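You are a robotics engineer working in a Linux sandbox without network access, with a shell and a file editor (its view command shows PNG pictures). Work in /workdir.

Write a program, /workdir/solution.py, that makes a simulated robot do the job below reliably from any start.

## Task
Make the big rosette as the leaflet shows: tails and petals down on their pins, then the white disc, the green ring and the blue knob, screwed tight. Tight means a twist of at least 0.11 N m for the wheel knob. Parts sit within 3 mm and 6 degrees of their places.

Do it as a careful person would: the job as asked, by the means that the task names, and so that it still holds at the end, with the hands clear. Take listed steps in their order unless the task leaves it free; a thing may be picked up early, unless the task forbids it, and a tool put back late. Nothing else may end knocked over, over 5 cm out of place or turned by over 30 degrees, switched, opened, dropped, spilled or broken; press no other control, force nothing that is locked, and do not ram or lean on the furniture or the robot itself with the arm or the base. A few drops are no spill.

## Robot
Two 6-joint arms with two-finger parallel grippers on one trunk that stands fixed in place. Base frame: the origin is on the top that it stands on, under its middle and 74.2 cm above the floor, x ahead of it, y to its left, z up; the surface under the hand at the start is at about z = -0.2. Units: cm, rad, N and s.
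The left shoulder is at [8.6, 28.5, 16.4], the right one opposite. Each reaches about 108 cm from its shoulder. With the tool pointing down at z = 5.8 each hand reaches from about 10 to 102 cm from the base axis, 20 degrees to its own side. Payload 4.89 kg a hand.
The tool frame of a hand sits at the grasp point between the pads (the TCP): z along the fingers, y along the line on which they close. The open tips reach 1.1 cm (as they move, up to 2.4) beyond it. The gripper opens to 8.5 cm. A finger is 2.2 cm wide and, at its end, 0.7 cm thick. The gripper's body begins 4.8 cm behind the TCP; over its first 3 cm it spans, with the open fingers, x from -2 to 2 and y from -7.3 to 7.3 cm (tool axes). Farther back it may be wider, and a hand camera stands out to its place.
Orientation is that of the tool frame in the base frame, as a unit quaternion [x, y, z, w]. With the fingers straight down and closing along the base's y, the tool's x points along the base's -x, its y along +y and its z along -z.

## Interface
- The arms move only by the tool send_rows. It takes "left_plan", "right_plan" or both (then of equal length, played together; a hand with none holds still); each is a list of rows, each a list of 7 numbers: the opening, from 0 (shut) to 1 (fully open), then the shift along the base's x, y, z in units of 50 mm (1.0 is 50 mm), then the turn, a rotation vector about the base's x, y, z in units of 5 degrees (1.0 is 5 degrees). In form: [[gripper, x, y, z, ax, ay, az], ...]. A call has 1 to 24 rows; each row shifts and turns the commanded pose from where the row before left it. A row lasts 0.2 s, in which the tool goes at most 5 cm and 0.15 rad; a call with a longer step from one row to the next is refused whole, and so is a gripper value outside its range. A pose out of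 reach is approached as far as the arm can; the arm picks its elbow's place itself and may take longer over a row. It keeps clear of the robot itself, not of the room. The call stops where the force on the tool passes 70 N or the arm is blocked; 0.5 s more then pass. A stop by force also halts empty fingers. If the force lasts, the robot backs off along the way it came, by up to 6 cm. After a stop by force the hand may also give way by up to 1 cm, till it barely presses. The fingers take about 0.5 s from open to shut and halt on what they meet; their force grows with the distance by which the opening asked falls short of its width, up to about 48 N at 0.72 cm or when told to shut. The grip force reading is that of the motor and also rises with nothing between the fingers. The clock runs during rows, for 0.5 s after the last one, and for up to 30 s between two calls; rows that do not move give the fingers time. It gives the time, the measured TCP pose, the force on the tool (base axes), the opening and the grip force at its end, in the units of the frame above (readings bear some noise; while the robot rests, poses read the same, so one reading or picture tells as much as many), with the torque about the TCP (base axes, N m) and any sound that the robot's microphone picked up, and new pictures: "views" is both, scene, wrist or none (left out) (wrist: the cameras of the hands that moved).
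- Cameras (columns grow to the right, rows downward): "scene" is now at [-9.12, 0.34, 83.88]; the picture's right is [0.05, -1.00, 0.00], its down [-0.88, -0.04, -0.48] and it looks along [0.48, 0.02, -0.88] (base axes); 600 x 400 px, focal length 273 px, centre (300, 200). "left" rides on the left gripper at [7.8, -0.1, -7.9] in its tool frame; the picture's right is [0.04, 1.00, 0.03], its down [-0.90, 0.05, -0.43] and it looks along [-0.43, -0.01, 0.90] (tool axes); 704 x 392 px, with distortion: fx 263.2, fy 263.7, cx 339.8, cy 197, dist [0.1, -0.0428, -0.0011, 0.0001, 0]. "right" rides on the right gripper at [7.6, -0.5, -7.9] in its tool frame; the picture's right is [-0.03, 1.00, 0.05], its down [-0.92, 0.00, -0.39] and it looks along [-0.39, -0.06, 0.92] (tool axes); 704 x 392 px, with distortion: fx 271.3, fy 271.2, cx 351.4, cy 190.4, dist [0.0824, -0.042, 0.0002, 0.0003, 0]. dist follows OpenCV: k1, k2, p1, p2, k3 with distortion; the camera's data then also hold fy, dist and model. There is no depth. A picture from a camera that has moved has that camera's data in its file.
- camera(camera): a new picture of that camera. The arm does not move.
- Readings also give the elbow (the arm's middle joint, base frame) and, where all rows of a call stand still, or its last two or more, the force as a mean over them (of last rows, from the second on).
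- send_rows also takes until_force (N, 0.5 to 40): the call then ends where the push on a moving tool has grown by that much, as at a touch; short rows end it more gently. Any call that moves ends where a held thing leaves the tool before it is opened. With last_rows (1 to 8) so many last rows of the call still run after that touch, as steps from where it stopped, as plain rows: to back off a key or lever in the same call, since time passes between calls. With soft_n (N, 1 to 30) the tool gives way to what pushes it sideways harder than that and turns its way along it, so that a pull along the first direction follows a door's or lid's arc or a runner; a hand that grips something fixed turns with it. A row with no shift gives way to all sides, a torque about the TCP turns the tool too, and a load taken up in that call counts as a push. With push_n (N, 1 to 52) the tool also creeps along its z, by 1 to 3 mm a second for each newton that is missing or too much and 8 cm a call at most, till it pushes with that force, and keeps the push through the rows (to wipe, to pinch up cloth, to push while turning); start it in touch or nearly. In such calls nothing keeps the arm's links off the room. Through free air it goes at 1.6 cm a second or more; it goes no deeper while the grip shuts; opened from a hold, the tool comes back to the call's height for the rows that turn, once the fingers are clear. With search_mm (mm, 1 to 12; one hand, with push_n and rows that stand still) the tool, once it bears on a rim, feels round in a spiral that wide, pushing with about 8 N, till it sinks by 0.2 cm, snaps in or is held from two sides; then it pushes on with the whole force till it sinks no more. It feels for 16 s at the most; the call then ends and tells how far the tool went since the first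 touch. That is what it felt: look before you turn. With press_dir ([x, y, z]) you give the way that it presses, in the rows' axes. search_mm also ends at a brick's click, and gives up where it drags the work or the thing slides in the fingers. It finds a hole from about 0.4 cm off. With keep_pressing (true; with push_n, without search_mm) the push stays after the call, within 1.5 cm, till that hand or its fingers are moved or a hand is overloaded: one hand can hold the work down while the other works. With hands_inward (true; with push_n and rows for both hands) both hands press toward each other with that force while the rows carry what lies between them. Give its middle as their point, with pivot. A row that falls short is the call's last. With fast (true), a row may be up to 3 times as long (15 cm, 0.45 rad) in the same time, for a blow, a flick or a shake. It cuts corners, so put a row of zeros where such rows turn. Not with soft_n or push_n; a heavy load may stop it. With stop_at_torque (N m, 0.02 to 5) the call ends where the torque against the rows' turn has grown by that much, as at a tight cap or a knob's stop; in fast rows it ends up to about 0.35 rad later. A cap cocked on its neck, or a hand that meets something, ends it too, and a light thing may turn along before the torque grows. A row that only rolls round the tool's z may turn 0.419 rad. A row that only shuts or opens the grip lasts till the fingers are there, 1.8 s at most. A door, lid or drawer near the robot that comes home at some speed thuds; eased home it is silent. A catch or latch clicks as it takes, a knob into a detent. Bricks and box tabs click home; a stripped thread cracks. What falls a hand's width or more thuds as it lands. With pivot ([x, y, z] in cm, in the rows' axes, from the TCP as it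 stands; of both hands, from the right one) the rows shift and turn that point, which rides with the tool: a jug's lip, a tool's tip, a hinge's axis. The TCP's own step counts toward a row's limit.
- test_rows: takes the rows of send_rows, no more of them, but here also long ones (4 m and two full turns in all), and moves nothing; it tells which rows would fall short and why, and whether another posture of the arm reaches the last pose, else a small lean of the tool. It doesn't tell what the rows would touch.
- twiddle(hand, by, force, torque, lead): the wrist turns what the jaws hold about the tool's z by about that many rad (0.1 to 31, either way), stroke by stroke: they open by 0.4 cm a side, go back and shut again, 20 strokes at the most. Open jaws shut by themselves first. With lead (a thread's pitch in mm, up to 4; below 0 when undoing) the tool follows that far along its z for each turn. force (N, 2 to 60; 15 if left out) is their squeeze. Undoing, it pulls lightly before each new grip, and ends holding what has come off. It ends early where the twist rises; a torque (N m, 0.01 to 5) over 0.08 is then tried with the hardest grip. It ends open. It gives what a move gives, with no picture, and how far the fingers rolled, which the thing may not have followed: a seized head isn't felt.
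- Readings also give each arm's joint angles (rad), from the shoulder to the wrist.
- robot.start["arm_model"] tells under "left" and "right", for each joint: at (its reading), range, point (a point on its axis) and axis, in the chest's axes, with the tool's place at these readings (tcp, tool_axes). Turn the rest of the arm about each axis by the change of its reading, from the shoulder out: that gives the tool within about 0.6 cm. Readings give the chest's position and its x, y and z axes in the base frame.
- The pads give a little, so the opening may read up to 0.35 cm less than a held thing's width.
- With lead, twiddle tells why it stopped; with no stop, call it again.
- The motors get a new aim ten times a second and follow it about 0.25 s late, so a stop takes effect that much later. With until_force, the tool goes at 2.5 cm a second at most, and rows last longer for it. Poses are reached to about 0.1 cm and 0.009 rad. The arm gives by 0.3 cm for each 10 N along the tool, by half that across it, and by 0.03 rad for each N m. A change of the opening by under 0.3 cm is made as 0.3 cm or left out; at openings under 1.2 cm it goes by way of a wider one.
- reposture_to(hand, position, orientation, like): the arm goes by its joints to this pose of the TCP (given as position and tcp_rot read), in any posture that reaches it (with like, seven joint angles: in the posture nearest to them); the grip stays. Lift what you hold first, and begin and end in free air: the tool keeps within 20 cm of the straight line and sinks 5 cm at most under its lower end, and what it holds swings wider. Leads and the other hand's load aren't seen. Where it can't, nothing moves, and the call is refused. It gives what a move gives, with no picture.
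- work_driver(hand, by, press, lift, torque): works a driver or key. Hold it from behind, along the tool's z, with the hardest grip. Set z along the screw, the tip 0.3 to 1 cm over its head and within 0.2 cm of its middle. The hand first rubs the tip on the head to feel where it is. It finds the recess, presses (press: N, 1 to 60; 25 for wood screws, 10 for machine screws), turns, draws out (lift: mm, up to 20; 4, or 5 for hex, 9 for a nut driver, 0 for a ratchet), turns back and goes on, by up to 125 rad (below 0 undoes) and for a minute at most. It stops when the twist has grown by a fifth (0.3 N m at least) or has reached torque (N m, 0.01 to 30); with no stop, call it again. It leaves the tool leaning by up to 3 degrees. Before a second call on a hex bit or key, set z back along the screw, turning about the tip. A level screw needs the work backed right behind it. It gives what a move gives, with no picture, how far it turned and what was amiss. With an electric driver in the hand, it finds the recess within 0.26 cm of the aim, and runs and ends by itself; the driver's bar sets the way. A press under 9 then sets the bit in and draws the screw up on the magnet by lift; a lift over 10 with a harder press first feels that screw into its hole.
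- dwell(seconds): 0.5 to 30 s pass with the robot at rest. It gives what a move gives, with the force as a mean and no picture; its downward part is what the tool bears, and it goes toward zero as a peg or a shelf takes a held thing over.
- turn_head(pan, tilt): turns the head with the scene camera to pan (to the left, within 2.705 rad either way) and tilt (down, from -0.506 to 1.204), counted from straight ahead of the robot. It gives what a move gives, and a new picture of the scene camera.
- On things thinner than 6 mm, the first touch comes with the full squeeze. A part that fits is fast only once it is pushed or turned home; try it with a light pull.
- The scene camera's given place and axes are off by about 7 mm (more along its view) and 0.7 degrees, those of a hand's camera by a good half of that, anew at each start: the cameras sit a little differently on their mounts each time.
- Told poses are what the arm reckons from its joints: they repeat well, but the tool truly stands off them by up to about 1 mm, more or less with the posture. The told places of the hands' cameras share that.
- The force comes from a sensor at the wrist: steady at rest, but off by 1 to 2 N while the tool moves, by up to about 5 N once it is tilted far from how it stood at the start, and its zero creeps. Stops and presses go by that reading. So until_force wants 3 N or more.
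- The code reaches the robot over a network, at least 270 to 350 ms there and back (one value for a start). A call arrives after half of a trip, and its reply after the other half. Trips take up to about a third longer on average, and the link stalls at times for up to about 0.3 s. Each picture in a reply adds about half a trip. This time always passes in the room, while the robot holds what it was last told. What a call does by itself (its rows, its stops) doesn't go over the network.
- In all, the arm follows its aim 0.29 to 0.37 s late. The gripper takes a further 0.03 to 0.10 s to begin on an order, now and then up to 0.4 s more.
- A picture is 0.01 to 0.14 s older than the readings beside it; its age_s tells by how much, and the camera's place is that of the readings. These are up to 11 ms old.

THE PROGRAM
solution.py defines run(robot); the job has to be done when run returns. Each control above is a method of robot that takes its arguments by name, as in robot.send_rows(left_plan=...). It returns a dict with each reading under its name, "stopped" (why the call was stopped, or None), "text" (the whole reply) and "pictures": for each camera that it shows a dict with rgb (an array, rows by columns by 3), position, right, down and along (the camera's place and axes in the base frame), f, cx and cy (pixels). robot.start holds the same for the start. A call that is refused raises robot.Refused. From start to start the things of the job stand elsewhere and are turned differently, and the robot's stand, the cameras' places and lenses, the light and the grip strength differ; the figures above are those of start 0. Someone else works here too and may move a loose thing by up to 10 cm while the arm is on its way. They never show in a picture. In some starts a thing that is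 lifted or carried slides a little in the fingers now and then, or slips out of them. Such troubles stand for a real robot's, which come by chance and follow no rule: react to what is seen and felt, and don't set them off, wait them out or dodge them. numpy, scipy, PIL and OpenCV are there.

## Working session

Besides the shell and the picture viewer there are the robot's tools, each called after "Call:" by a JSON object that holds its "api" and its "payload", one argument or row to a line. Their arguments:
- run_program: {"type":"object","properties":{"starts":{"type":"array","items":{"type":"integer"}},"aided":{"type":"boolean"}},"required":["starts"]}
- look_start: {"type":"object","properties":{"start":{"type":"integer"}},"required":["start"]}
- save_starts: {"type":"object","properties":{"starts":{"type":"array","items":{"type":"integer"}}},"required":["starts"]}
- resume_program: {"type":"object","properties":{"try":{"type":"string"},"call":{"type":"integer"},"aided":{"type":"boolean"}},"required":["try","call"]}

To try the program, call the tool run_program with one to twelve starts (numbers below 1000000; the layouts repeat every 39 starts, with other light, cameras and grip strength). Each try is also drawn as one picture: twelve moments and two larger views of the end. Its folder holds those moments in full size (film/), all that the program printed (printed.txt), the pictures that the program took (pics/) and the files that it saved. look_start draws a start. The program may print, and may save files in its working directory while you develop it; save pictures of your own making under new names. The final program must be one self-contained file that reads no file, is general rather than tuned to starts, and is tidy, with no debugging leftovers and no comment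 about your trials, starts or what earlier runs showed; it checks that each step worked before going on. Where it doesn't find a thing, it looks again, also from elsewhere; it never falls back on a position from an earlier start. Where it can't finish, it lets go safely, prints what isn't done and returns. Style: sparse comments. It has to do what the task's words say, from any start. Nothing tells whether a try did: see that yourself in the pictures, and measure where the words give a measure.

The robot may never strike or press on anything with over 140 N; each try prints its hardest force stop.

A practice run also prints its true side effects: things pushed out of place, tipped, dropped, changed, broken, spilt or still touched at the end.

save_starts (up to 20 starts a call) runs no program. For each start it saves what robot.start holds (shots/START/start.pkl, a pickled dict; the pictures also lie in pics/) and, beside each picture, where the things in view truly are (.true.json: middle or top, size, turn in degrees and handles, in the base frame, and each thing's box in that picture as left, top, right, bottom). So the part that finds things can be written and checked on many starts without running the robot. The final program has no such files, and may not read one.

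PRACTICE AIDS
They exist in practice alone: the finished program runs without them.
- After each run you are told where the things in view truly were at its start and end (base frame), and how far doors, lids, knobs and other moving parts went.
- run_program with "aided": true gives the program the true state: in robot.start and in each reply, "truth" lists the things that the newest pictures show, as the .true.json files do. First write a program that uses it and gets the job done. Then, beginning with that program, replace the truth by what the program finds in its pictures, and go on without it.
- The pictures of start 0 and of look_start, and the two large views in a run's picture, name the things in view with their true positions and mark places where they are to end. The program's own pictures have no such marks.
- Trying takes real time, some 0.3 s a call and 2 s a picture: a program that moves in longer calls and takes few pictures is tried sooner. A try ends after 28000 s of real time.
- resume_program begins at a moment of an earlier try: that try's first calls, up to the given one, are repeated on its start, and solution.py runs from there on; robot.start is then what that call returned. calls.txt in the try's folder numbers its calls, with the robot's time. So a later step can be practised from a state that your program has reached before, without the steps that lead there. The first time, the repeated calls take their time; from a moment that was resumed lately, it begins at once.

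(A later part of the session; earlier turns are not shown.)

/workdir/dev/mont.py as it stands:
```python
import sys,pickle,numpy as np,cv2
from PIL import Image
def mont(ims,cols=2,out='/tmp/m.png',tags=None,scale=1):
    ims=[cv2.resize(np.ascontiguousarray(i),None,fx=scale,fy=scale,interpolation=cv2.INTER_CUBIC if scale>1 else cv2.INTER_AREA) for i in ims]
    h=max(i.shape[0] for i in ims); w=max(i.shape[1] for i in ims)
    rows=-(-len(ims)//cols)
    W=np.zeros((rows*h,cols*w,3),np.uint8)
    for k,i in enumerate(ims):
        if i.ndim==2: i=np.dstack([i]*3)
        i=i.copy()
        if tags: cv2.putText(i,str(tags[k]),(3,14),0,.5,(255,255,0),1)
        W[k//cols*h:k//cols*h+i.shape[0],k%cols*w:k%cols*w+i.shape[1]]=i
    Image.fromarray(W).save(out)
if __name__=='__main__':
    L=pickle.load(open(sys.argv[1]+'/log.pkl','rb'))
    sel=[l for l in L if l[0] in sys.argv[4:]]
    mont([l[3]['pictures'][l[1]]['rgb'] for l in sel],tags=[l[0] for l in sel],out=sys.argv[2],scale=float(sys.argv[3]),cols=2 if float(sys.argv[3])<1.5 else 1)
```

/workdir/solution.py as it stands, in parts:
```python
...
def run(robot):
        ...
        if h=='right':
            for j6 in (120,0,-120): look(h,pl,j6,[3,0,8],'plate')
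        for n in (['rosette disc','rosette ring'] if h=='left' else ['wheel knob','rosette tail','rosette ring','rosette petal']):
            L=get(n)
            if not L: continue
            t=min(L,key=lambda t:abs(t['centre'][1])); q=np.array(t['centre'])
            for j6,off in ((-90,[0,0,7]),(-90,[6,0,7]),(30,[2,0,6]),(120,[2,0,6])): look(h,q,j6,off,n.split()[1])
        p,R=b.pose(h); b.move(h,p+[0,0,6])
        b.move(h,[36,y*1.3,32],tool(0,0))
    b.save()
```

```bash
cd /workdir; head -40 runs/004_start0/printed.txt; python3 dev/mont.py runs/004_start0 /tmp/m.png 1.3 survey scene  tail; python3 dev/mont.py runs/004_start0 /tmp/a.png 1.3 knob ring; sed -i 's/b.move(h,\[36,y\*1.3,32\],tool(0,0))/b.move(h,[30,np.sign(y)*60,36],tool(0,0))/' solution.py
```

```text
None left t 1.5 err [-0.04  0.07  0.08] [-0.    -0.002  0.002] [60.145 -0.203] -0.204 8.53
survey left t 4.2 err [ 0.   -0.03 -0.1 ] [-0.002   0.0008  0.0001] [43.726 -0.264] -0.264 8.53
None right t 6.3 err [-0.02  0.02  0.04] [0. 0. 0.] [58.279 -0.173] 0.173 8.53
survey right t 8.8 err [ 0.08  0.05 -0.08] [ 0.0042 -0.0012  0.0038] [44.543  0.054] -0.054 8.53
back left t 16.9 err [0.015 0.062 0.02 ] [-0.0036 -0.0062 -0.0007] [32.781 -2.283] -2.283 8.53
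back left t 20.7 err [-0.035  0.022  0.03 ] [-0.0056 -0.0003  0.0032] [37.702 -0.719] -0.719 8.53
back left t 23.5 err [-0.055 -0.018  0.05 ] [ 0.0022  0.0017 -0.0033] [ 2.5495e+01 -2.0000e-03] 0.0 8.53
back left t 26.4 err [ 0.055  0.083 -0.04 ] [-0.005  -0.0042 -0.002 ] [ 5.07e+01 -4.00e-03] -0.003 8.53
back left t 29.4 err [-0.065  0.012 -0.01 ] [0.0015 0.0081 0.0033] [36.407  0.721] 0.721 8.53
back left t 33.3 err [-0.005  0.032 -0.01 ] [ 0.0002 -0.0028 -0.0025] [31.179  2.278] 2.279 8.53
disc left t 39.3 err [0.01 0.1  0.01] [-0.0033  0.0023  0.0018] [26.833 -1.574] -1.573 8.53
disc left t 41.3 err [ 0.003 -0.076  0.04 ] [ 0.001  -0.0056  0.0045] [29.103 -1.383] -1.384 8.53
disc left t 45.9 err [-0.01   0.011  0.   ] [-0.0038 -0.0062 -0.0054] [27.123  0.483] 0.482 8.53
disc left t 49.7 err [-0.041 -0.03   0.   ] [-0.0063  0.0002  0.0003] [24.764  2.033] 2.032 8.53
ring left t 58.0 err [ 0.05 -0.13 -0.15] [-0.0013  0.0015  0.0009] [31.74  -1.568] -1.567 8.53
ring left t 60.1 err [-0.055  0.074  0.04 ] [0.0002 0.0028 0.0024] [33.925 -1.416] -1.417 8.53
ring left t 64.8 err [ 0.069  0.017 -0.04 ] [-0.0007  0.0039  0.0009] [32.585  0.498] 0.494 8.53
ring left t 68.6 err [ 0.093  0.029 -0.02 ] [-0.0011  0.0056 -0.0073] [29.996  2.037] 2.039 8.53
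None left t 70.6 err [-0.07 -0.02  0.04] [0. 0. 0.] [33.316  2.038] 2.039 8.53
None left t 74.8 err [-0.05 -0.05  0.02] [-0.008  0.     0.002] [43.433 -0.619] -0.618 8.53
back right t 78.6 err [-0.077 -0.072  0.   ] [ 0.0012  0.0043 -0.005 ] [42.179 -2.302] 2.3 8.53
back right t 82.4 err [ 0.08 -0.02 -0.02] [0.0039 0.0022 0.0044] [47.52  -0.726] 0.728 8.53
back right t 85.2 err [-0.015  0.002  0.01 ] [ 0.0013 -0.0067 -0.0062] [ 3.6532e+01 -8.0000e-03] 0.009 8.53
back right t 88.1 err [ 0.021 -0.048  0.02 ] [-0.0001  0.0017  0.0001] [6.2353e+01 2.0000e-03] -0.002 8.53
back right t 91.2 err [-0.003  0.037  0.04 ] [0.0014 0.0015 0.005 ] [48.883  0.74 ] -0.74 8.53
back right t 95.0 err [ 0.05  -0.016  0.   ] [ 0.0039  0.0022 -0.0056] [43.586  2.297] -2.299 8.53
plate right t 97.2 err [-0.017 -0.021  0.04 ] [-0.0056  0.003   0.0024] [40.747  2.041] -2.04 8.53
plate right t 101.9 err [-0.035 -0.022  0.   ] [-0.0063 -0.0002 -0.0025] [ 4.4112e+01 -5.0000e-03] 0.003 8.53
plate right t 106.5 err [ 0.027 -0.016  0.05 ] [ 0.0003 -0.0028  0.0015] [39.185 -2.037] 2.037 8.53
REACH right hand out of reach, approached as far as the arm can row 8 (row 8: the arm would meet the other arm; short by 3.0 cm and 0.07 rad)
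knob right t 109.5 err [ 0.48 -2.89 -0.06] [-0.0005 -0.0019 -0.0724] [59.607 -1.616] 1.616 8.53
knob right t 111.5 err [ 0.013 -0.059 -0.01 ] [-0.0023  0.0068 -0.0084] [61.363 -1.491] 1.491 8.53
knob right t 116.2 err [-0.053  0.01  -0.1  ] [0.0014 0.0042 0.0076] [63.745  0.518] -0.518 8.53
knob right t 120.0 err [0.03  0.047 0.12 ] [-0.004   0.004  -0.0077] [61.493  2.062] -2.063 8.53
REACH right hand out of reach, approached as far as the arm can row 4 (row 4: the arm would meet the other arm; short by 0.2 cm and 0.105 rad)
REACH right hand out of reach, approached as far as the arm can row 1 (row 1: the arm would meet the other arm; short by 0.3 cm and 0.14 rad)
tail right t 123.5 err [-0.1  -6.54 -1.25] [1.4000e-03 6.1000e-03 3.1282e+00] [62.449  1.596] -1.595 8.53
REACH right hand out of reach, approached as far as the arm can row 1 (row 1: the arm would meet the other arm; short by 0.3 cm and 0.122 rad)
tail right t 125.3 err [-5.506 -3.936 -1.26 ] [1.4000e-03 6.1000e-03 3.1121e+00] [62.447  1.58 ] -1.58 8.53
REACH right hand out of reach, approached as far as the arm can row 1 (row 1: the arm would meet the other arm; short by 1.1 cm and 0.122 rad)
```

View /tmp/m.png

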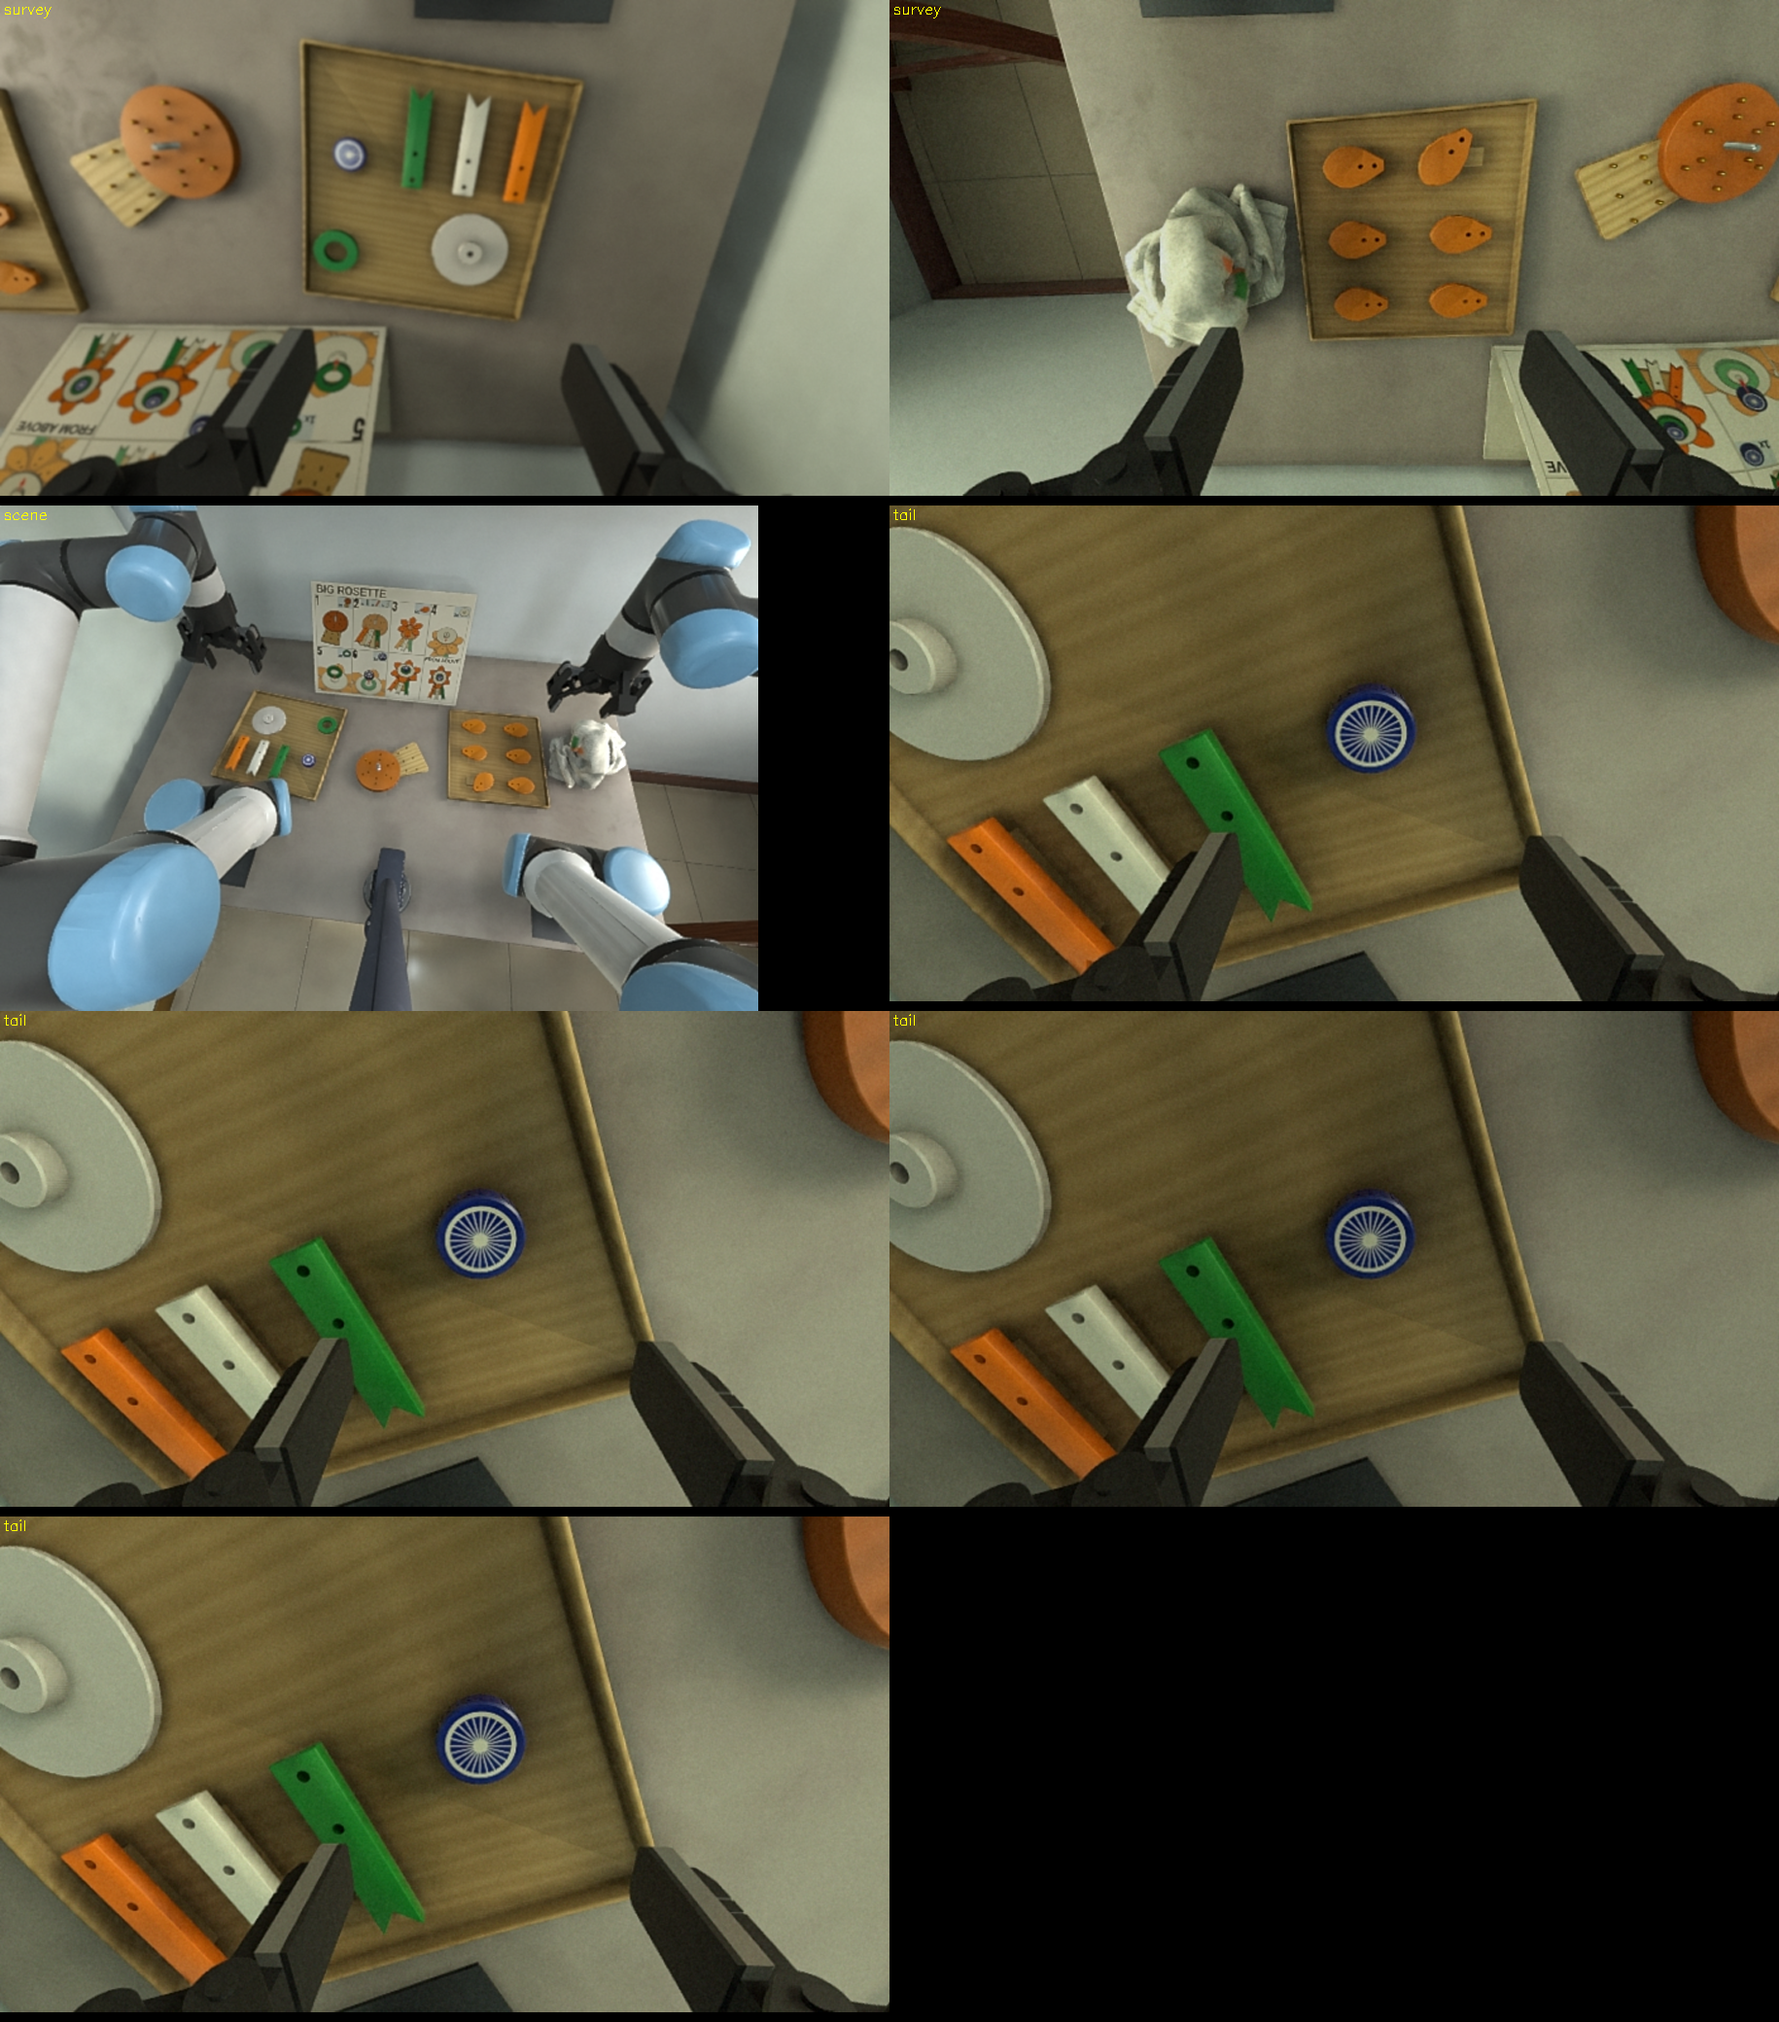

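View /tmp/a.png

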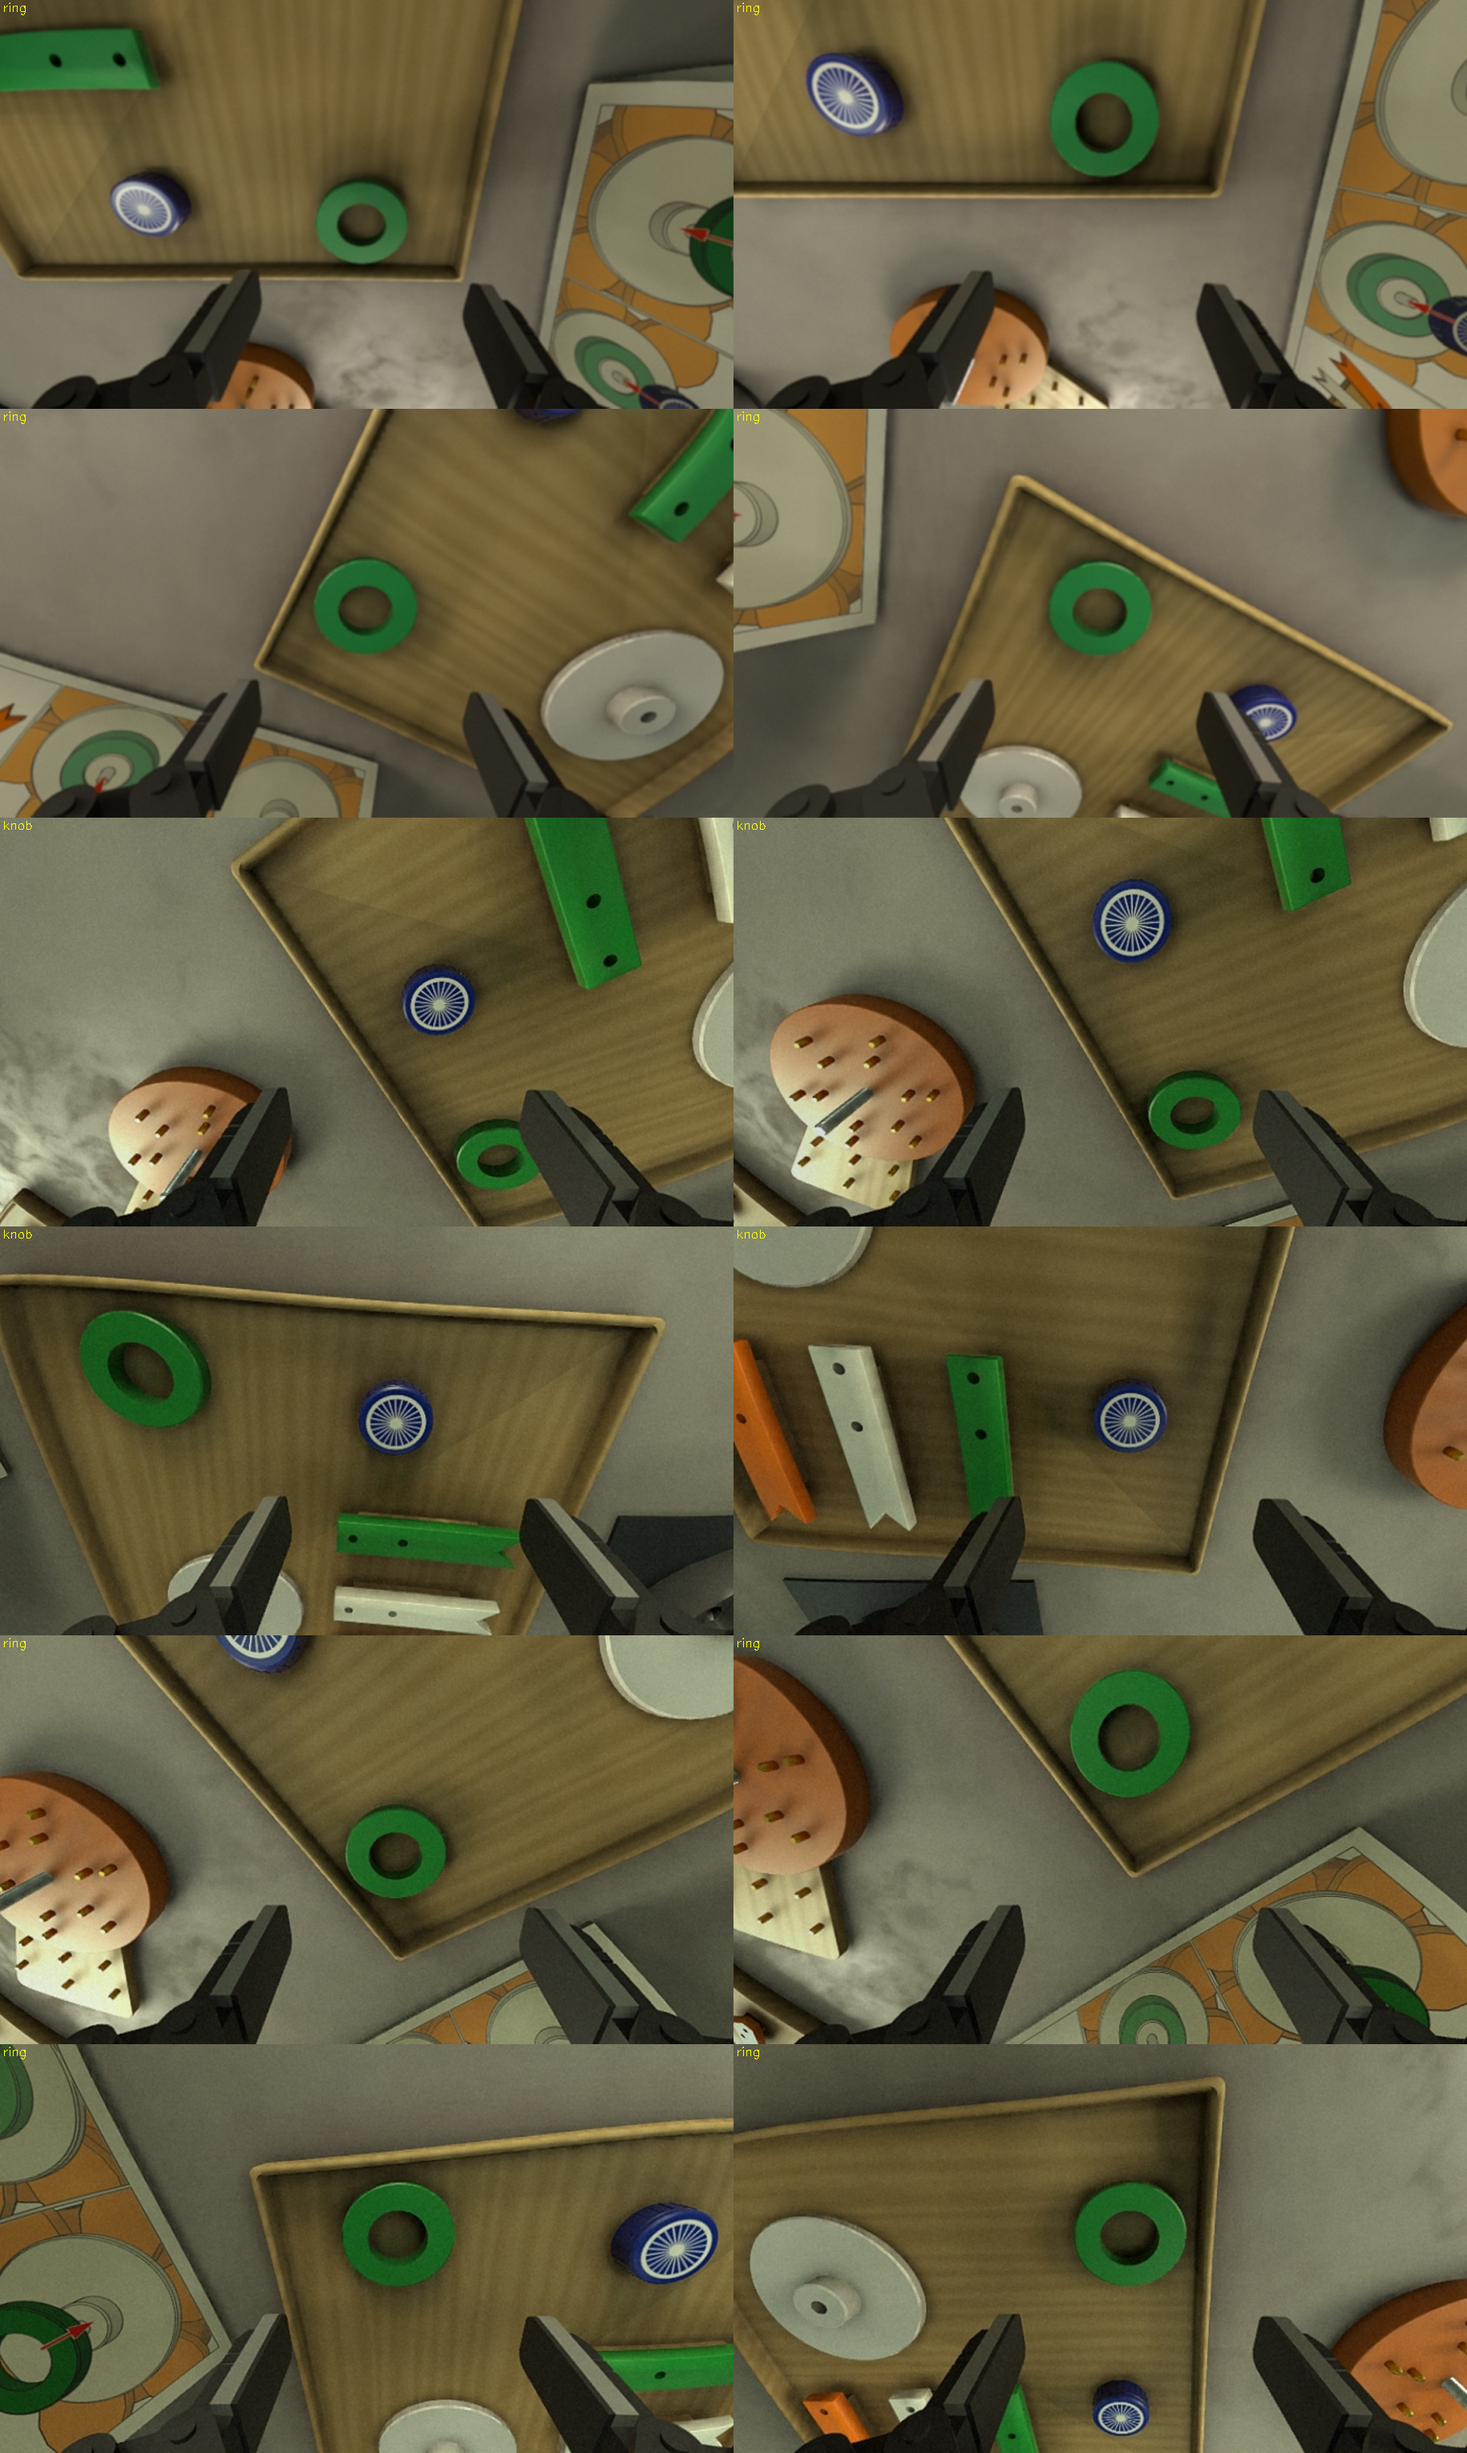

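```bash
cd /workdir; sed -i "s/^        print(tag,h,'t'.*$/        pass/" solution.py
```

```text
(no output)
```

Call:
{"api": "run_program", "payload": {
  "starts": [3,5,8,9,14,19],
  "aided": true
}}

```text
start 3: the program ran to its end; ended at 153 s after 93 calls; force stops 0; side effects: none; picture: runs/005_start3/film.png
truly, at the start (base frame, cm): rosette backing middle [30.5, 10.7, 1.5], turned -84.0 degrees; rosette petal middle [29.7, -15.8, 0.7], turned -94.0 degrees; rosette petal middle [30.9, -26.7, 0.7], turned -84.0 degrees; rosette petal middle [38.4, -15.8, 0.7], turned -72.0 degrees; rosette petal middle [38.7, -25.9, 0.7], turned -84.0 degrees; rosette petal middle [45.5, -14.7, 0.7], turned -84.0 degrees; rosette petal middle [46.5, -25.0, 0.7], turned -84.0 degrees; rosette tail middle [27.8, 39.0, 0.7], turned 10.0 degrees; rosette tail middle [26.6, 33.2, 0.7], turned -177.0 degrees; rosette disc middle [39.4, 39.5, 0.4], turned -96.0 degrees; rosette ring middle [40.6, 26.9, 0.1], turned 68.0 degrees; wheel knob middle [13.9, 23.2, -0.2], turned -114.0 degrees; big rosette leaflet middle [61.2, 9.5, 12.4], turned -84.0 degrees; petal tray middle [38.2, -20.7, -0.1], turned -84.0 degrees; rosette parts tray middle [32.9, 35.3, -0.1], turned -87.0 degrees
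truly, at the end (base frame, cm): rosette backing middle [30.5, 10.7, 1.5], turned -84.0 degrees; rosette petal middle [29.7, -15.8, 0.7], turned -94.0 degrees; rosette petal middle [30.9, -26.7, 0.7], turned -84.0 degrees; rosette petal middle [38.4, -15.8, 0.7], turned -72.0 degrees; rosette petal middle [38.7, -25.9, 0.7], turned -84.0 degrees; rosette petal middle [45.5, -14.7, 0.7], turned -84.0 degrees; rosette petal middle [46.5, -25.0, 0.7], turned -84.0 degrees; rosette tail middle [24.6, 44.4, 0.7], turned 19.0 degrees; rosette tail middle [27.8, 39.0, 0.7], turned 10.0 degrees; rosette tail middle [26.6, 33.2, 0.7], turned -177.0 degrees; rosette disc middle [39.4, 39.5, 0.4], turned -96.0 degrees; rosette ring middle [40.6, 26.9, 0.1], turned 68.0 degrees; wheel knob middle [13.9, 23.2, -0.2], turned -114.0 degrees; white t-shirt middle [44.1, -47.4, 2.3], its own corners (two of the hem, then the upper outer ends) [[36.3, -48.6, -0.7], [43.4, -47.1, -0.7], [49.9, -56.7, -0.8], [38.0, -40.2, -0.8]], the middle of its top edge [52.7, -48.9, -0.4], 20% lying open; rosette parts tray middle [32.9, 35.3, -0.1], turned -87.0 degrees
REACH right hand out of reach, approached as far as the arm can row 5 (row 5: the arm would meet the other arm; short by 3.1 cm and 0.122 rad)
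REACH right hand out of reach, approached as far as the arm can row 1 (row 1: the arm would meet the other arm; short by 1.4 cm and 0.105 rad)
REACH right hand out of reach, approached as far as the arm can row 1 (row 1: the arm would meet the other arm; short by 0.5 cm and 0.14 rad)
REACH right hand out of reach, approached as far as the arm can row 1 (row 1: the arm would meet the other arm; short by 0.3 cm and 0.14 rad)
REACH right hand out of reach, approached as far as the arm can row 1 (row 1: the arm would meet the other arm; short by 0.3 cm and 0.14 rad)
REACH right hand out of reach, approached as far as the arm can row 1 (row 1: the arm would meet the other arm; short by 3.4 cm and 0.017 rad)
REACH right hand out of reach, approached as far as the arm can row 1 (row 1: the arm would meet the other arm; short by 0.6 cm and 0.0 rad)
REACH right hand out of reach, approached as far as the arm can row 2 (row 2: the arm would meet the other arm; short by 1.0 cm and 0.14 rad)
REACH right hand out of reach, approached as far as the arm can row 1 (row 1: the arm would meet the other arm; short by 0.5 cm and 0.14 rad)
REACH right hand out of reach, approached as far as the arm can row 1 (row 1: the arm would meet the other arm; short by 0.5 cm and 0.14 rad)
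REACH right hand out of reach, approached as far as the arm can row 1 (row 1: the arm would meet the other arm; short by 3.4 cm and 0.035 rad)
REACH right hand out of reach, approached as far as the arm can row 1 (row 1: the arm would meet the other arm; short by 3.4 cm and 0.035 rad)
REACH right hand out of reach, approached as far as the arm can row 2 (row 2: the arm would meet the other arm; short by 1.5 cm and 0.14 rad)
REACH right hand out of reach, approached as far as the arm can row 1 (row 1: the arm would meet the other arm; short by 0.7 cm and 0.14 rad)

start 5: the program ran to its end; ended at 169 s after 94 calls; force stops 0; side effects: none; picture: runs/005_start5/film.png
truly, at the start (base frame, cm): rosette backing middle [34.8, 8.0, 2.1], turned -79.0 degrees; rosette petal middle [27.8, -14.6, 1.4], turned 81.0 degrees; rosette petal middle [26.7, -24.8, 1.4], turned -95.0 degrees; rosette petal middle [36.4, -15.5, 1.4], turned -128.0 degrees; rosette petal middle [35.3, -24.1, 1.4], turned 93.0 degrees; rosette petal middle [43.1, -15.7, 1.4], turned 76.0 degrees; rosette petal middle [42.7, -26.1, 1.4], turned -95.0 degrees; rosette tail middle [31.9, 45.2, 1.2], turned 143.0 degrees; rosette tail middle [33.3, 39.0, 1.2], turned 138.0 degrees; rosette tail middle [36.1, 49.3, 1.2], turned 138.0 degrees; rosette disc middle [47.5, 43.2, 1.0], turned -125.0 degrees; rosette ring middle [44.5, 30.3, 0.7], turned 143.0 degrees; wheel knob middle [28.0, 32.9, 0.9], turned 134.0 degrees; big rosette leaflet middle [62.3, 9.0, 13.0], turned -95.0 degrees; rosette parts tray middle [38.1, 39.1, 0.4], turned -107.0 degrees; petal tray middle [35.2, -19.8, 0.5], turned -95.0 degrees
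truly, at the end (base frame, cm): rosette backing middle [34.8, 8.0, 2.1], turned -79.0 degrees; rosette petal middle [27.8, -14.6, 1.4], turned 81.0 degrees; rosette petal middle [26.7, -24.8, 1.4], turned -95.0 degrees; rosette petal middle [36.4, -15.5, 1.4], turned -128.0 degrees; rosette petal middle [35.3, -24.1, 1.4], turned 93.0 degrees; rosette petal middle [43.1, -15.7, 1.4], turned 76.0 degrees; rosette petal middle [42.7, -26.1, 1.4], turned -95.0 degrees; rosette tail middle [31.9, 45.2, 1.2], turned 143.0 degrees; rosette tail middle [33.3, 39.0, 1.2], turned 138.0 degrees; rosette tail middle [36.1, 49.3, 1.2], turned 138.0 degrees; rosette disc middle [47.5, 43.2, 1.0], turned -125.0 degrees; rosette ring middle [44.5, 30.3, 0.7], turned 143.0 degrees; wheel knob middle [28.0, 32.9, 0.9], turned 134.0 degrees; white t-shirt middle [35.8, -45.1, 2.9], its own corners (two of the hem, then the upper outer ends) [[27.9, -45.0, -0.1], [35.1, -44.7, -0.1], [39.9, -55.3, -0.2], [30.9, -37.0, -0.2]], the middle of its top edge [44.0, -48.1, 0.2], 20% lying open; rosette parts tray middle [38.1, 39.1, 0.4], turned -107.0 degrees
REACH right hand out of reach, approached as far as the arm can row 5 (row 5: the arm would meet the other arm; short by 2.1 cm and 0.052 rad)
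REACH right hand out of reach, approached as far as the arm can row 1 (row 1: the arm would meet the other arm; short by 3.6 cm and 0.105 rad)
REACH right hand out of reach, approached as far as the arm can row 1 (row 1: the arm would meet the other arm; short by 0.8 cm and 0.14 rad)
REACH right hand out of reach, approached as far as the arm can row 1 (row 1: the arm would meet the other arm; short by 0.4 cm and 0.14 rad)
REACH right hand out of reach, approached as far as the arm can row 1 (row 1: the arm would meet the other arm; short by 0.5 cm and 0.14 rad)
REACH right hand out of reach, approached as far as the arm can row 1 (row 1: the arm would meet the other arm; short by 3.9 cm and 0.052 rad)
REACH right hand out of reach, approached as far as the arm can row 1 (row 1: the arm would meet the other arm; short by 3.7 cm and 0.052 rad)
REACH right hand out of reach, approached as far as the arm can row 1 (row 1: the arm would meet the other arm; short by 1.3 cm and 0.14 rad)
REACH right hand out of reach, approached as far as the arm can row 1 (row 1: the arm would meet the other arm; short by 0.7 cm and 0.14 rad)
REACH right hand out of reach, approached as far as the arm can row 1 (row 1: the arm would meet the other arm; short by 0.7 cm and 0.14 rad)

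start 8: the program ran to its end; ended at 161 s after 92 calls; force stops 0; side effects: none; picture: runs/005_start8/film.png
truly, at the start (base frame, cm): rosette backing middle [34.7, 4.3, 1.4], turned 81.0 degrees; rosette petal middle [23.0, -23.0, 0.6], turned -123.0 degrees; rosette petal middle [23.1, -34.5, 0.6], turned -117.0 degrees; rosette petal middle [32.2, -21.7, 0.6], turned -93.0 degrees; rosette petal middle [32.6, -33.2, 0.6], turned 73.0 degrees; rosette petal middle [42.1, -20.9, 0.6], turned 152.0 degrees; rosette petal middle [40.7, -36.0, 0.6], turned 8.0 degrees; rosette tail middle [34.7, 37.4, 0.7], turned -178.0 degrees; rosette tail middle [35.0, 31.5, 0.7], turned -8.0 degrees; rosette tail middle [32.1, 26.0, 0.7], turned -19.0 degrees; rosette disc middle [46.9, 31.5, 0.4], turned 126.0 degrees; rosette ring middle [44.8, 17.6, 0.1], turned -69.0 degrees; wheel knob middle [18.0, 22.1, -0.2], turned 94.0 degrees; rosette parts tray middle [37.7, 27.4, -0.1], turned -100.0 degrees; big rosette leaflet middle [61.4, 2.5, 12.4], turned -94.0 degrees; petal tray middle [32.0, -27.4, -0.2], turned -93.0 degrees
truly, at the end (base frame, cm): rosette backing middle [34.7, 4.3, 1.4], turned 81.0 degrees; rosette petal middle [23.0, -23.0, 0.6], turned -123.0 degrees; rosette petal middle [23.1, -34.5, 0.6], turned -117.0 degrees; rosette petal middle [32.2, -21.7, 0.6], turned -93.0 degrees; rosette petal middle [32.6, -33.2, 0.6], turned 73.0 degrees; rosette petal middle [42.1, -20.9, 0.6], turned 152.0 degrees; rosette petal middle [40.7, -36.0, 0.6], turned 8.0 degrees; rosette tail middle [34.7, 37.4, 0.7], turned -178.0 degrees; rosette tail middle [35.0, 31.5, 0.7], turned -8.0 degrees; rosette tail middle [32.1, 26.0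, 0.7], turned -19.0 degrees; rosette disc middle [46.9, 31.5, 0.4], turned 126.0 degrees; rosette ring middle [44.8, 17.6, 0.1], turned -69.0 degrees; wheel knob middle [18.0, 22.1, -0.2], turned 94.0 degrees; white t-shirt middle [35.2, -53.3, 2.3], its own corners (two of the hem, then the upper outer ends) [[27.3, -53.3, -0.8], [34.5, -52.9, -0.8], [39.4, -63.5, -0.8], [30.3, -45.3, -0.8]], the middle of its top edge [43.4, -56.2, -0.4], 20% lying open
REACH right hand out of reach, approached as far as the arm can row 8 (row 8: the arm would meet the other arm; short by 2.5 cm and 0.07 rad)
REACH right hand out of reach, approached as far as the arm can row 4 (row 4: the arm would meet the other arm; short by 0.5 cm and 0.14 rad)
REACH right hand out of reach, approached as far as the arm can row 1 (row 1: the arm would meet the other arm; short by 0.2 cm and 0.122 rad)
REACH right hand out of reach, approached as far as the arm can row 2 (row 2: the arm would meet the other arm; short by 0.7 cm and 0.035 rad)
REACH right hand out of reach, approached as far as the arm can row 1 (row 1: the arm would meet the other arm; short by 3.7 cm and 0.122 rad)
REACH right hand out of reach, approached as far as the arm can row 5 (row 5: the arm would meet the other arm; short by 0.7 cm and 0.14 rad)
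REACH right hand out of reach, approached as far as the arm can row 1 (row 1: the arm would meet the other arm; short by 0.2 cm and 0.14 rad)

start 9: the program ran to its end; ended at 162 s after 93 calls; force stops 0; side effects: none; picture: runs/005_start9/film.png
truly, at the start (base frame, cm): rosette backing middle [35.6, 9.2, 1.9], turned 110.0 degrees; rosette petal middle [31.8, -19.7, 1.0], turned -76.0 degrees; rosette petal middle [34.3, -31.8, 1.0], turned 101.0 degrees; rosette petal middle [40.0, -18.5, 1.0], turned -109.0 degrees; rosette petal middle [41.9, -29.0, 1.0], turned 87.0 degrees; rosette petal middle [46.3, -13.6, 1.0], turned 110.0 degrees; rosette petal middle [49.4, -26.2, 1.0], turned -76.0 degrees; rosette tail middle [26.2, 44.7, 1.2], turned -3.0 degrees; rosette tail middle [23.7, 32.0, 1.2], turned -144.0 degrees; rosette tail middle [23.2, 39.1, 1.2], turned -174.0 degrees; rosette disc middle [37.3, 40.5, 0.8], turned -16.0 degrees; rosette ring middle [40.6, 29.0, 0.5], turned 84.0 degrees; wheel knob middle [22.9, 24.1, 0.7], turned -105.0 degrees; big rosette leaflet middle [61.0, 11.6, 12.8], turned -83.0 degrees; petal tray middle [40.6, -23.0, 0.2], turned -76.0 degrees; rosette parts tray middle [31.8, 35.1, 0.3], turned -85.0 degrees
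truly, at the end (base frame, cm): rosette backing middle [35.6, 9.2, 1.9], turned 110.0 degrees; rosette petal middle [31.8, -19.7, 1.0], turned -76.0 degrees; rosette petal middle [34.3, -31.8, 1.0], turned 101.0 degrees; rosette petal middle [40.0, -18.5, 1.0], turned -109.0 degrees; rosette petal middle [41.9, -29.0, 1.0], turned 87.0 degrees; rosette petal middle [46.3, -13.6, 1.0], turned 110.0 degrees; rosette petal middle [49.4, -26.2, 1.0], turned -76.0 degrees; rosette tail middle [26.2, 44.7, 1.2], turned -3.0 degrees; rosette tail middle [23.7, 32.0, 1.2], turned -144.0 degrees; rosette tail middle [23.2, 39.1, 1.2], turned -174.0 degrees; rosette disc middle [37.3, 40.5, 0.8], turned -16.0 degrees; rosette ring middle [34.0, 31.5, 0.5], turned 83.0 degrees; wheel knob middle [22.9, 24.1, 0.7], turned -105.0 degrees; white t-shirt middle [45.6, -46.7, 2.7], its own corners (two of the hem, then the upper outer ends) [[37.8, -48.1, -0.3], [44.8, -46.4, -0.3], [51.6, -55.9, -0.4], [39.2, -39.7, -0.4]], the middle of its top edge [54.2, -48.0, 0.0], 20% lying open; rosette parts tray middle [31.8, 35.1, 0.3], turned -85.0 degrees
REACH right hand out of reach, approached as far as the arm can row 5 (row 5: the arm would meet the other arm; short by 0.6 cm and 0.017 rad)
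REACH right hand out of reach, approached as far as the arm can row 1 (row 1: the arm would meet the other arm; short by 1.1 cm and 0.105 rad)
REACH right hand out of reach, approached as far as the arm can row 1 (row 1: the arm would meet the other arm; short by 0.5 cm and 0.14 rad)
REACH right hand out of reach, approached as far as the arm can row 16 (row 16: the arm would meet the other arm; short by 0.3 cm and 0.14 rad)
REACH right hand out of reach, approached as far as the arm can row 1 (row 1: the arm would meet the other arm; short by 0.3 cm and 0.14 rad)
REACH right hand out of reach, approached as far as the arm can row 1 (row 1: the arm would meet the other arm; short by 0.8 cm and 0.14 rad)
REACH right hand out of reach, approached as far as the arm can row 2 (row 2: the arm would meet the other arm; short by 0.4 cm and 0.07 rad)
REACH right hand out of reach, approached as far as the arm can row 1 (row 1: the arm would meet the other arm; short by 2.8 cm and 0.105 rad)
REACH right hand out of reach, approached as far as the arm can row 1 (row 1: the arm would meet the other arm; short by 0.3 cm and 0.052 rad)
REACH right hand out of reach, approached as far as the arm can row 1 (row 1: the arm would meet the other arm; short by 1.2 cm and 0.14 rad)
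REACH right hand out of reach, approached as far as the arm can row 1 (row 1: the arm would meet the other arm; short by 1.4 cm and 0.14 rad)
REACH right hand out of reach, approached as far as the arm can row 1 (row 1: the arm would meet the other arm; short by 3.6 cm and 0.035 rad)

start 14: the program ran to its end; ended at 158 s after 89 calls; force stops 0; side effects: none; picture: runs/005_start14/film.png
truly, at the start (base frame, cm): rosette backing middle [31.4, 15.2, 1.4], turned -104.0 degrees; rosette petal middle [27.2, -8.4, 0.7], turned -84.0 degrees; rosette petal middle [27.9, -15.7, 0.7], turned 57.0 degrees; rosette petal middle [35.9, -4.1, 0.7], turned -98.0 degrees; rosette petal middle [36.0, -17.2, 0.7], turned -88.0 degrees; rosette petal middle [43.6, -5.6, 0.7], turned -88.0 degrees; rosette petal middle [44.1, -16.9, 0.7], turned -88.0 degrees; rosette tail middle [26.5, 55.4, 0.6], turned -178.0 degrees; rosette tail middle [27.4, 50.5, 0.6], turned 19.0 degrees; rosette tail middle [25.7, 43.8, 0.6], turned 23.0 degrees; rosette disc middle [38.9, 52.7, 0.3], turned -133.0 degrees; rosette ring middle [39.3, 41.7, 0.0], turned -15.0 degrees; wheel knob middle [25.3, 35.5, 0.2], turned -105.0 degrees; big rosette leaflet middle [60.0, 21.2, 12.4], turned -87.0 degrees; petal tray middle [35.8, -11.6, -0.1], turned -88.0 degrees; rosette parts tray middle [33.1, 46.3, -0.2], turned -88.0 degrees
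truly, at the end (base frame, cm): rosette backing middle [31.4, 15.2, 1.4], turned -104.0 degrees; rosette petal middle [27.2, -8.4, 0.7], turned -84.0 degrees; rosette petal middle [27.9, -15.7, 0.7], turned 57.0 degrees; rosette petal middle [35.9, -4.1, 0.7], turned -98.0 degrees; rosette petal middle [36.0, -17.2, 0.7], turned -88.0 degrees; rosette petal middle [43.6, -5.6, 0.7], turned -88.0 degrees; rosette petal middle [44.1, -16.9, 0.7], turned -88.0 degrees; rosette tail middle [26.5, 55.4, 0.6], turned -178.0 degrees; rosette tail middle [27.4, 50.5, 0.6], turned 19.0 degrees; rosette tail middle [25.7, 43.8, 0.6], turned 23.0 degrees; rosette disc middle [38.9, 52.7, 0.3], turned -133.0 degrees; rosette ring middle [39.3, 41.7, 0.0], turned -15.0 degrees; wheel knob middle [25.3, 35.5, 0.2], turned -105.0 degrees; rosette parts tray middle [33.1, 46.3, -0.2], turned -88.0 degrees; white t-shirt middle [40.3, -35.8, 2.3], its own corners (two of the hem, then the upper outer ends) [[32.4, -36.6, -0.7], [39.6, -35.4, -0.8], [45.7, -45.4, -0.8], [34.5, -28.4, -0.8]], the middle of its top edge [48.8, -37.7, -0.4], 20% lying open
REACH right hand out of reach, approached as far as the arm can row 2 (row 2: the arm would meet the other arm; short by 2.1 cm and 0.07 rad)
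REACH right hand out of reach, approached as far as the arm can row 1 (row 1: the arm would meet the other arm; short by 3.7 cm and 0.122 rad)
REACH right hand out of reach, approached as far as the arm can row 1 (row 1: the arm would meet the other arm; short by 0.9 cm and 0.122 rad)
REACH right hand out of reach, approached as far as the arm can row 1 (row 1: the arm would meet the other arm; short by 0.6 cm and 0.14 rad)
REACH right hand out of reach, approached as far as the arm can row 1 (row 1: the arm would meet the other arm; short by 0.6 cm and 0.14 rad)
REACH right hand out of reach, approached as far as the arm can row 1 (row 1: the arm would meet the other arm; short by 3.6 cm and 0.087 rad)
REACH right hand out of reach, approached as far as the arm can row 1 (row 1: the arm would meet the other arm; short by 3.8 cm and 0.087 rad)
skip tail
REACH right hand out of reach, approached as far as the arm can row 1 (row 1: the arm would meet the other arm; short by 0.8 cm and 0.14 rad)
REACH right hand out of reach, approached as far as the arm can row 1 (row 1: the arm would meet the other arm; short by 0.8 cm and 0.14 rad)
skip ring
REACH right hand out of reach, approached as far as the arm can row 1 (row 1: the arm would meet the other arm; short by 3.7 cm and 0.052 rad)
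skip ring
REACH right hand out of reach, approached as far as the arm can row 1 (row 1: the arm would meet the other arm; short by 0.9 cm and 0.14 rad)
REACH right hand out of reach, approached as far as the arm can row 1 (row 1: the arm would meet the other arm; short by 0.9 cm and 0.14 rad)

start 19: the program ran to its end; ended at 167 s after 92 calls; force stops 0; side effects: none; picture: runs/005_start19/film.png
truly, at the start (base frame, cm): rosette backing middle [37.7, 10.0, 1.5], turned -175.0 degrees; rosette petal middle [33.6, -20.9, 0.6], turned -82.0 degrees; rosette petal middle [34.6, -30.6, 0.6], turned -78.0 degrees; rosette petal middle [40.9, -17.3, 0.6], turned 124.0 degrees; rosette petal middle [42.6, -29.0, 0.6], turned -78.0 degrees; rosette petal middle [49.2, -19.7, 0.6], turned 45.0 degrees; rosette petal middle [51.5, -28.4, 0.6], turned 74.0 degrees; rosette tail middle [29.8, 45.6, 0.7], turned 175.0 degrees; rosette tail middle [29.3, 39.9, 0.7], turned 175.0 degrees; rosette tail middle [28.8, 34.3, 0.7], turned 175.0 degrees; rosette disc middle [43.7, 38.1, 0.4], turned 43.0 degrees; rosette ring middle [43.2, 27.6, 0.1], turned -137.0 degrees; wheel knob middle [26.3, 25.1, 0.3], turned 167.0 degrees; petal tray middle [41.6, -23.9, -0.2], turned -78.0 degrees; big rosette leaflet middle [64.0, 8.7, 12.4], turned -88.0 degrees; rosette parts tray middle [35.2, 35.5, -0.1], turned -95.0 degrees
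truly, at the end (base frame, cm): rosette backing middle [37.7, 10.0, 1.5], turned -175.0 degrees; rosette petal middle [33.6, -20.9, 0.6], turned -82.0 degrees; rosette petal middle [34.6, -30.6, 0.6], turned -78.0 degrees; rosette petal middle [40.9, -17.3, 0.6], turned 124.0 degrees; rosette petal middle [42.6, -29.0, 0.6], turned -78.0 degrees; rosette petal middle [49.2, -19.7, 0.6], turned 45.0 degrees; rosette petal middle [51.5, -28.4, 0.6], turned 74.0 degrees; rosette tail middle [29.8, 45.6, 0.7], turned 175.0 degrees; rosette tail middle [29.3, 39.9, 0.7], turned 175.0 degrees; rosette tail middle [28.8, 34.3, 0.7], turned 175.0 degrees; rosette disc middle [43.7, 38.1, 0.4], turned 43.0 degrees; rosette ring middle [43.2, 27.6, 0.1], turned -137.0 degrees; wheel knob middle [26.3, 25.1, 0.3], turned 167.0 degrees; white t-shirt middle [43.5, -48.0, 2.3], its own corners (two of the hem, then the upper outer ends) [[35.6, -48.7, -0.7], [42.8, -47.6, -0.7], [48.8, -57.6, -0.8], [37.8, -40.4, -0.8]], the middle of its top edge [52.0, -50.0, -0.4], 20% lying open; rosette parts tray middle [35.2, 35.5, -0.1], turned -95.0 degrees
REACH right hand out of reach, approached as far as the arm can row 5 (row 5: the arm would meet the other arm; short by 2.8 cm and 0.105 rad)
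REACH right hand out of reach, approached as far as the arm can row 9 (row 9: the arm would meet the other arm; short by 0.5 cm and 0.14 rad)
REACH right hand out of reach, approached as far as the arm can row 1 (row 1: the arm would meet the other arm; short by 0.3 cm and 0.14 rad)
REACH right hand out of reach, approached as far as the arm can row 1 (row 1: the arm would meet the other arm; short by 1.2 cm and 0.14 rad)
REACH right hand out of reach, approached as far as the arm can row 4 (row 4: the arm would meet the other arm; short by 1.1 cm and 0.14 rad)
REACH right hand out of reach, approached as far as the arm can row 2 (row 2: the arm would meet the other arm; short by 0.5 cm and 0.07 rad)
REACH right hand out of reach, approached as far as the arm can row 1 (row 1: the arm would meet the other arm; short by 0.3 cm and 0.14 rad)
```

```bash
cd /workdir; cat > dev/t1.py <<'EOF'
import sys; sys.path.insert(0,'dev')
from mont import *
ims=[];tags=[]
for s in (3,5,8,9,14,19):
    L=pickle.load(open(f'runs/005_start{s}/log.pkl','rb'))
    B=[l for l in L if l[0]=='back']
    for i in (0,4,7,11):
        l=B[i]; p=l[3]['pictures'][l[1]]; ims.append(p['rgb'][:270,170:530]); tags.append(f'{s} {l[1]} {p["f"]}')
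mont(ims,4,tags=tags,scale=1.2)
EOF
python3 dev/t1.py
```

```text
(no output)
```

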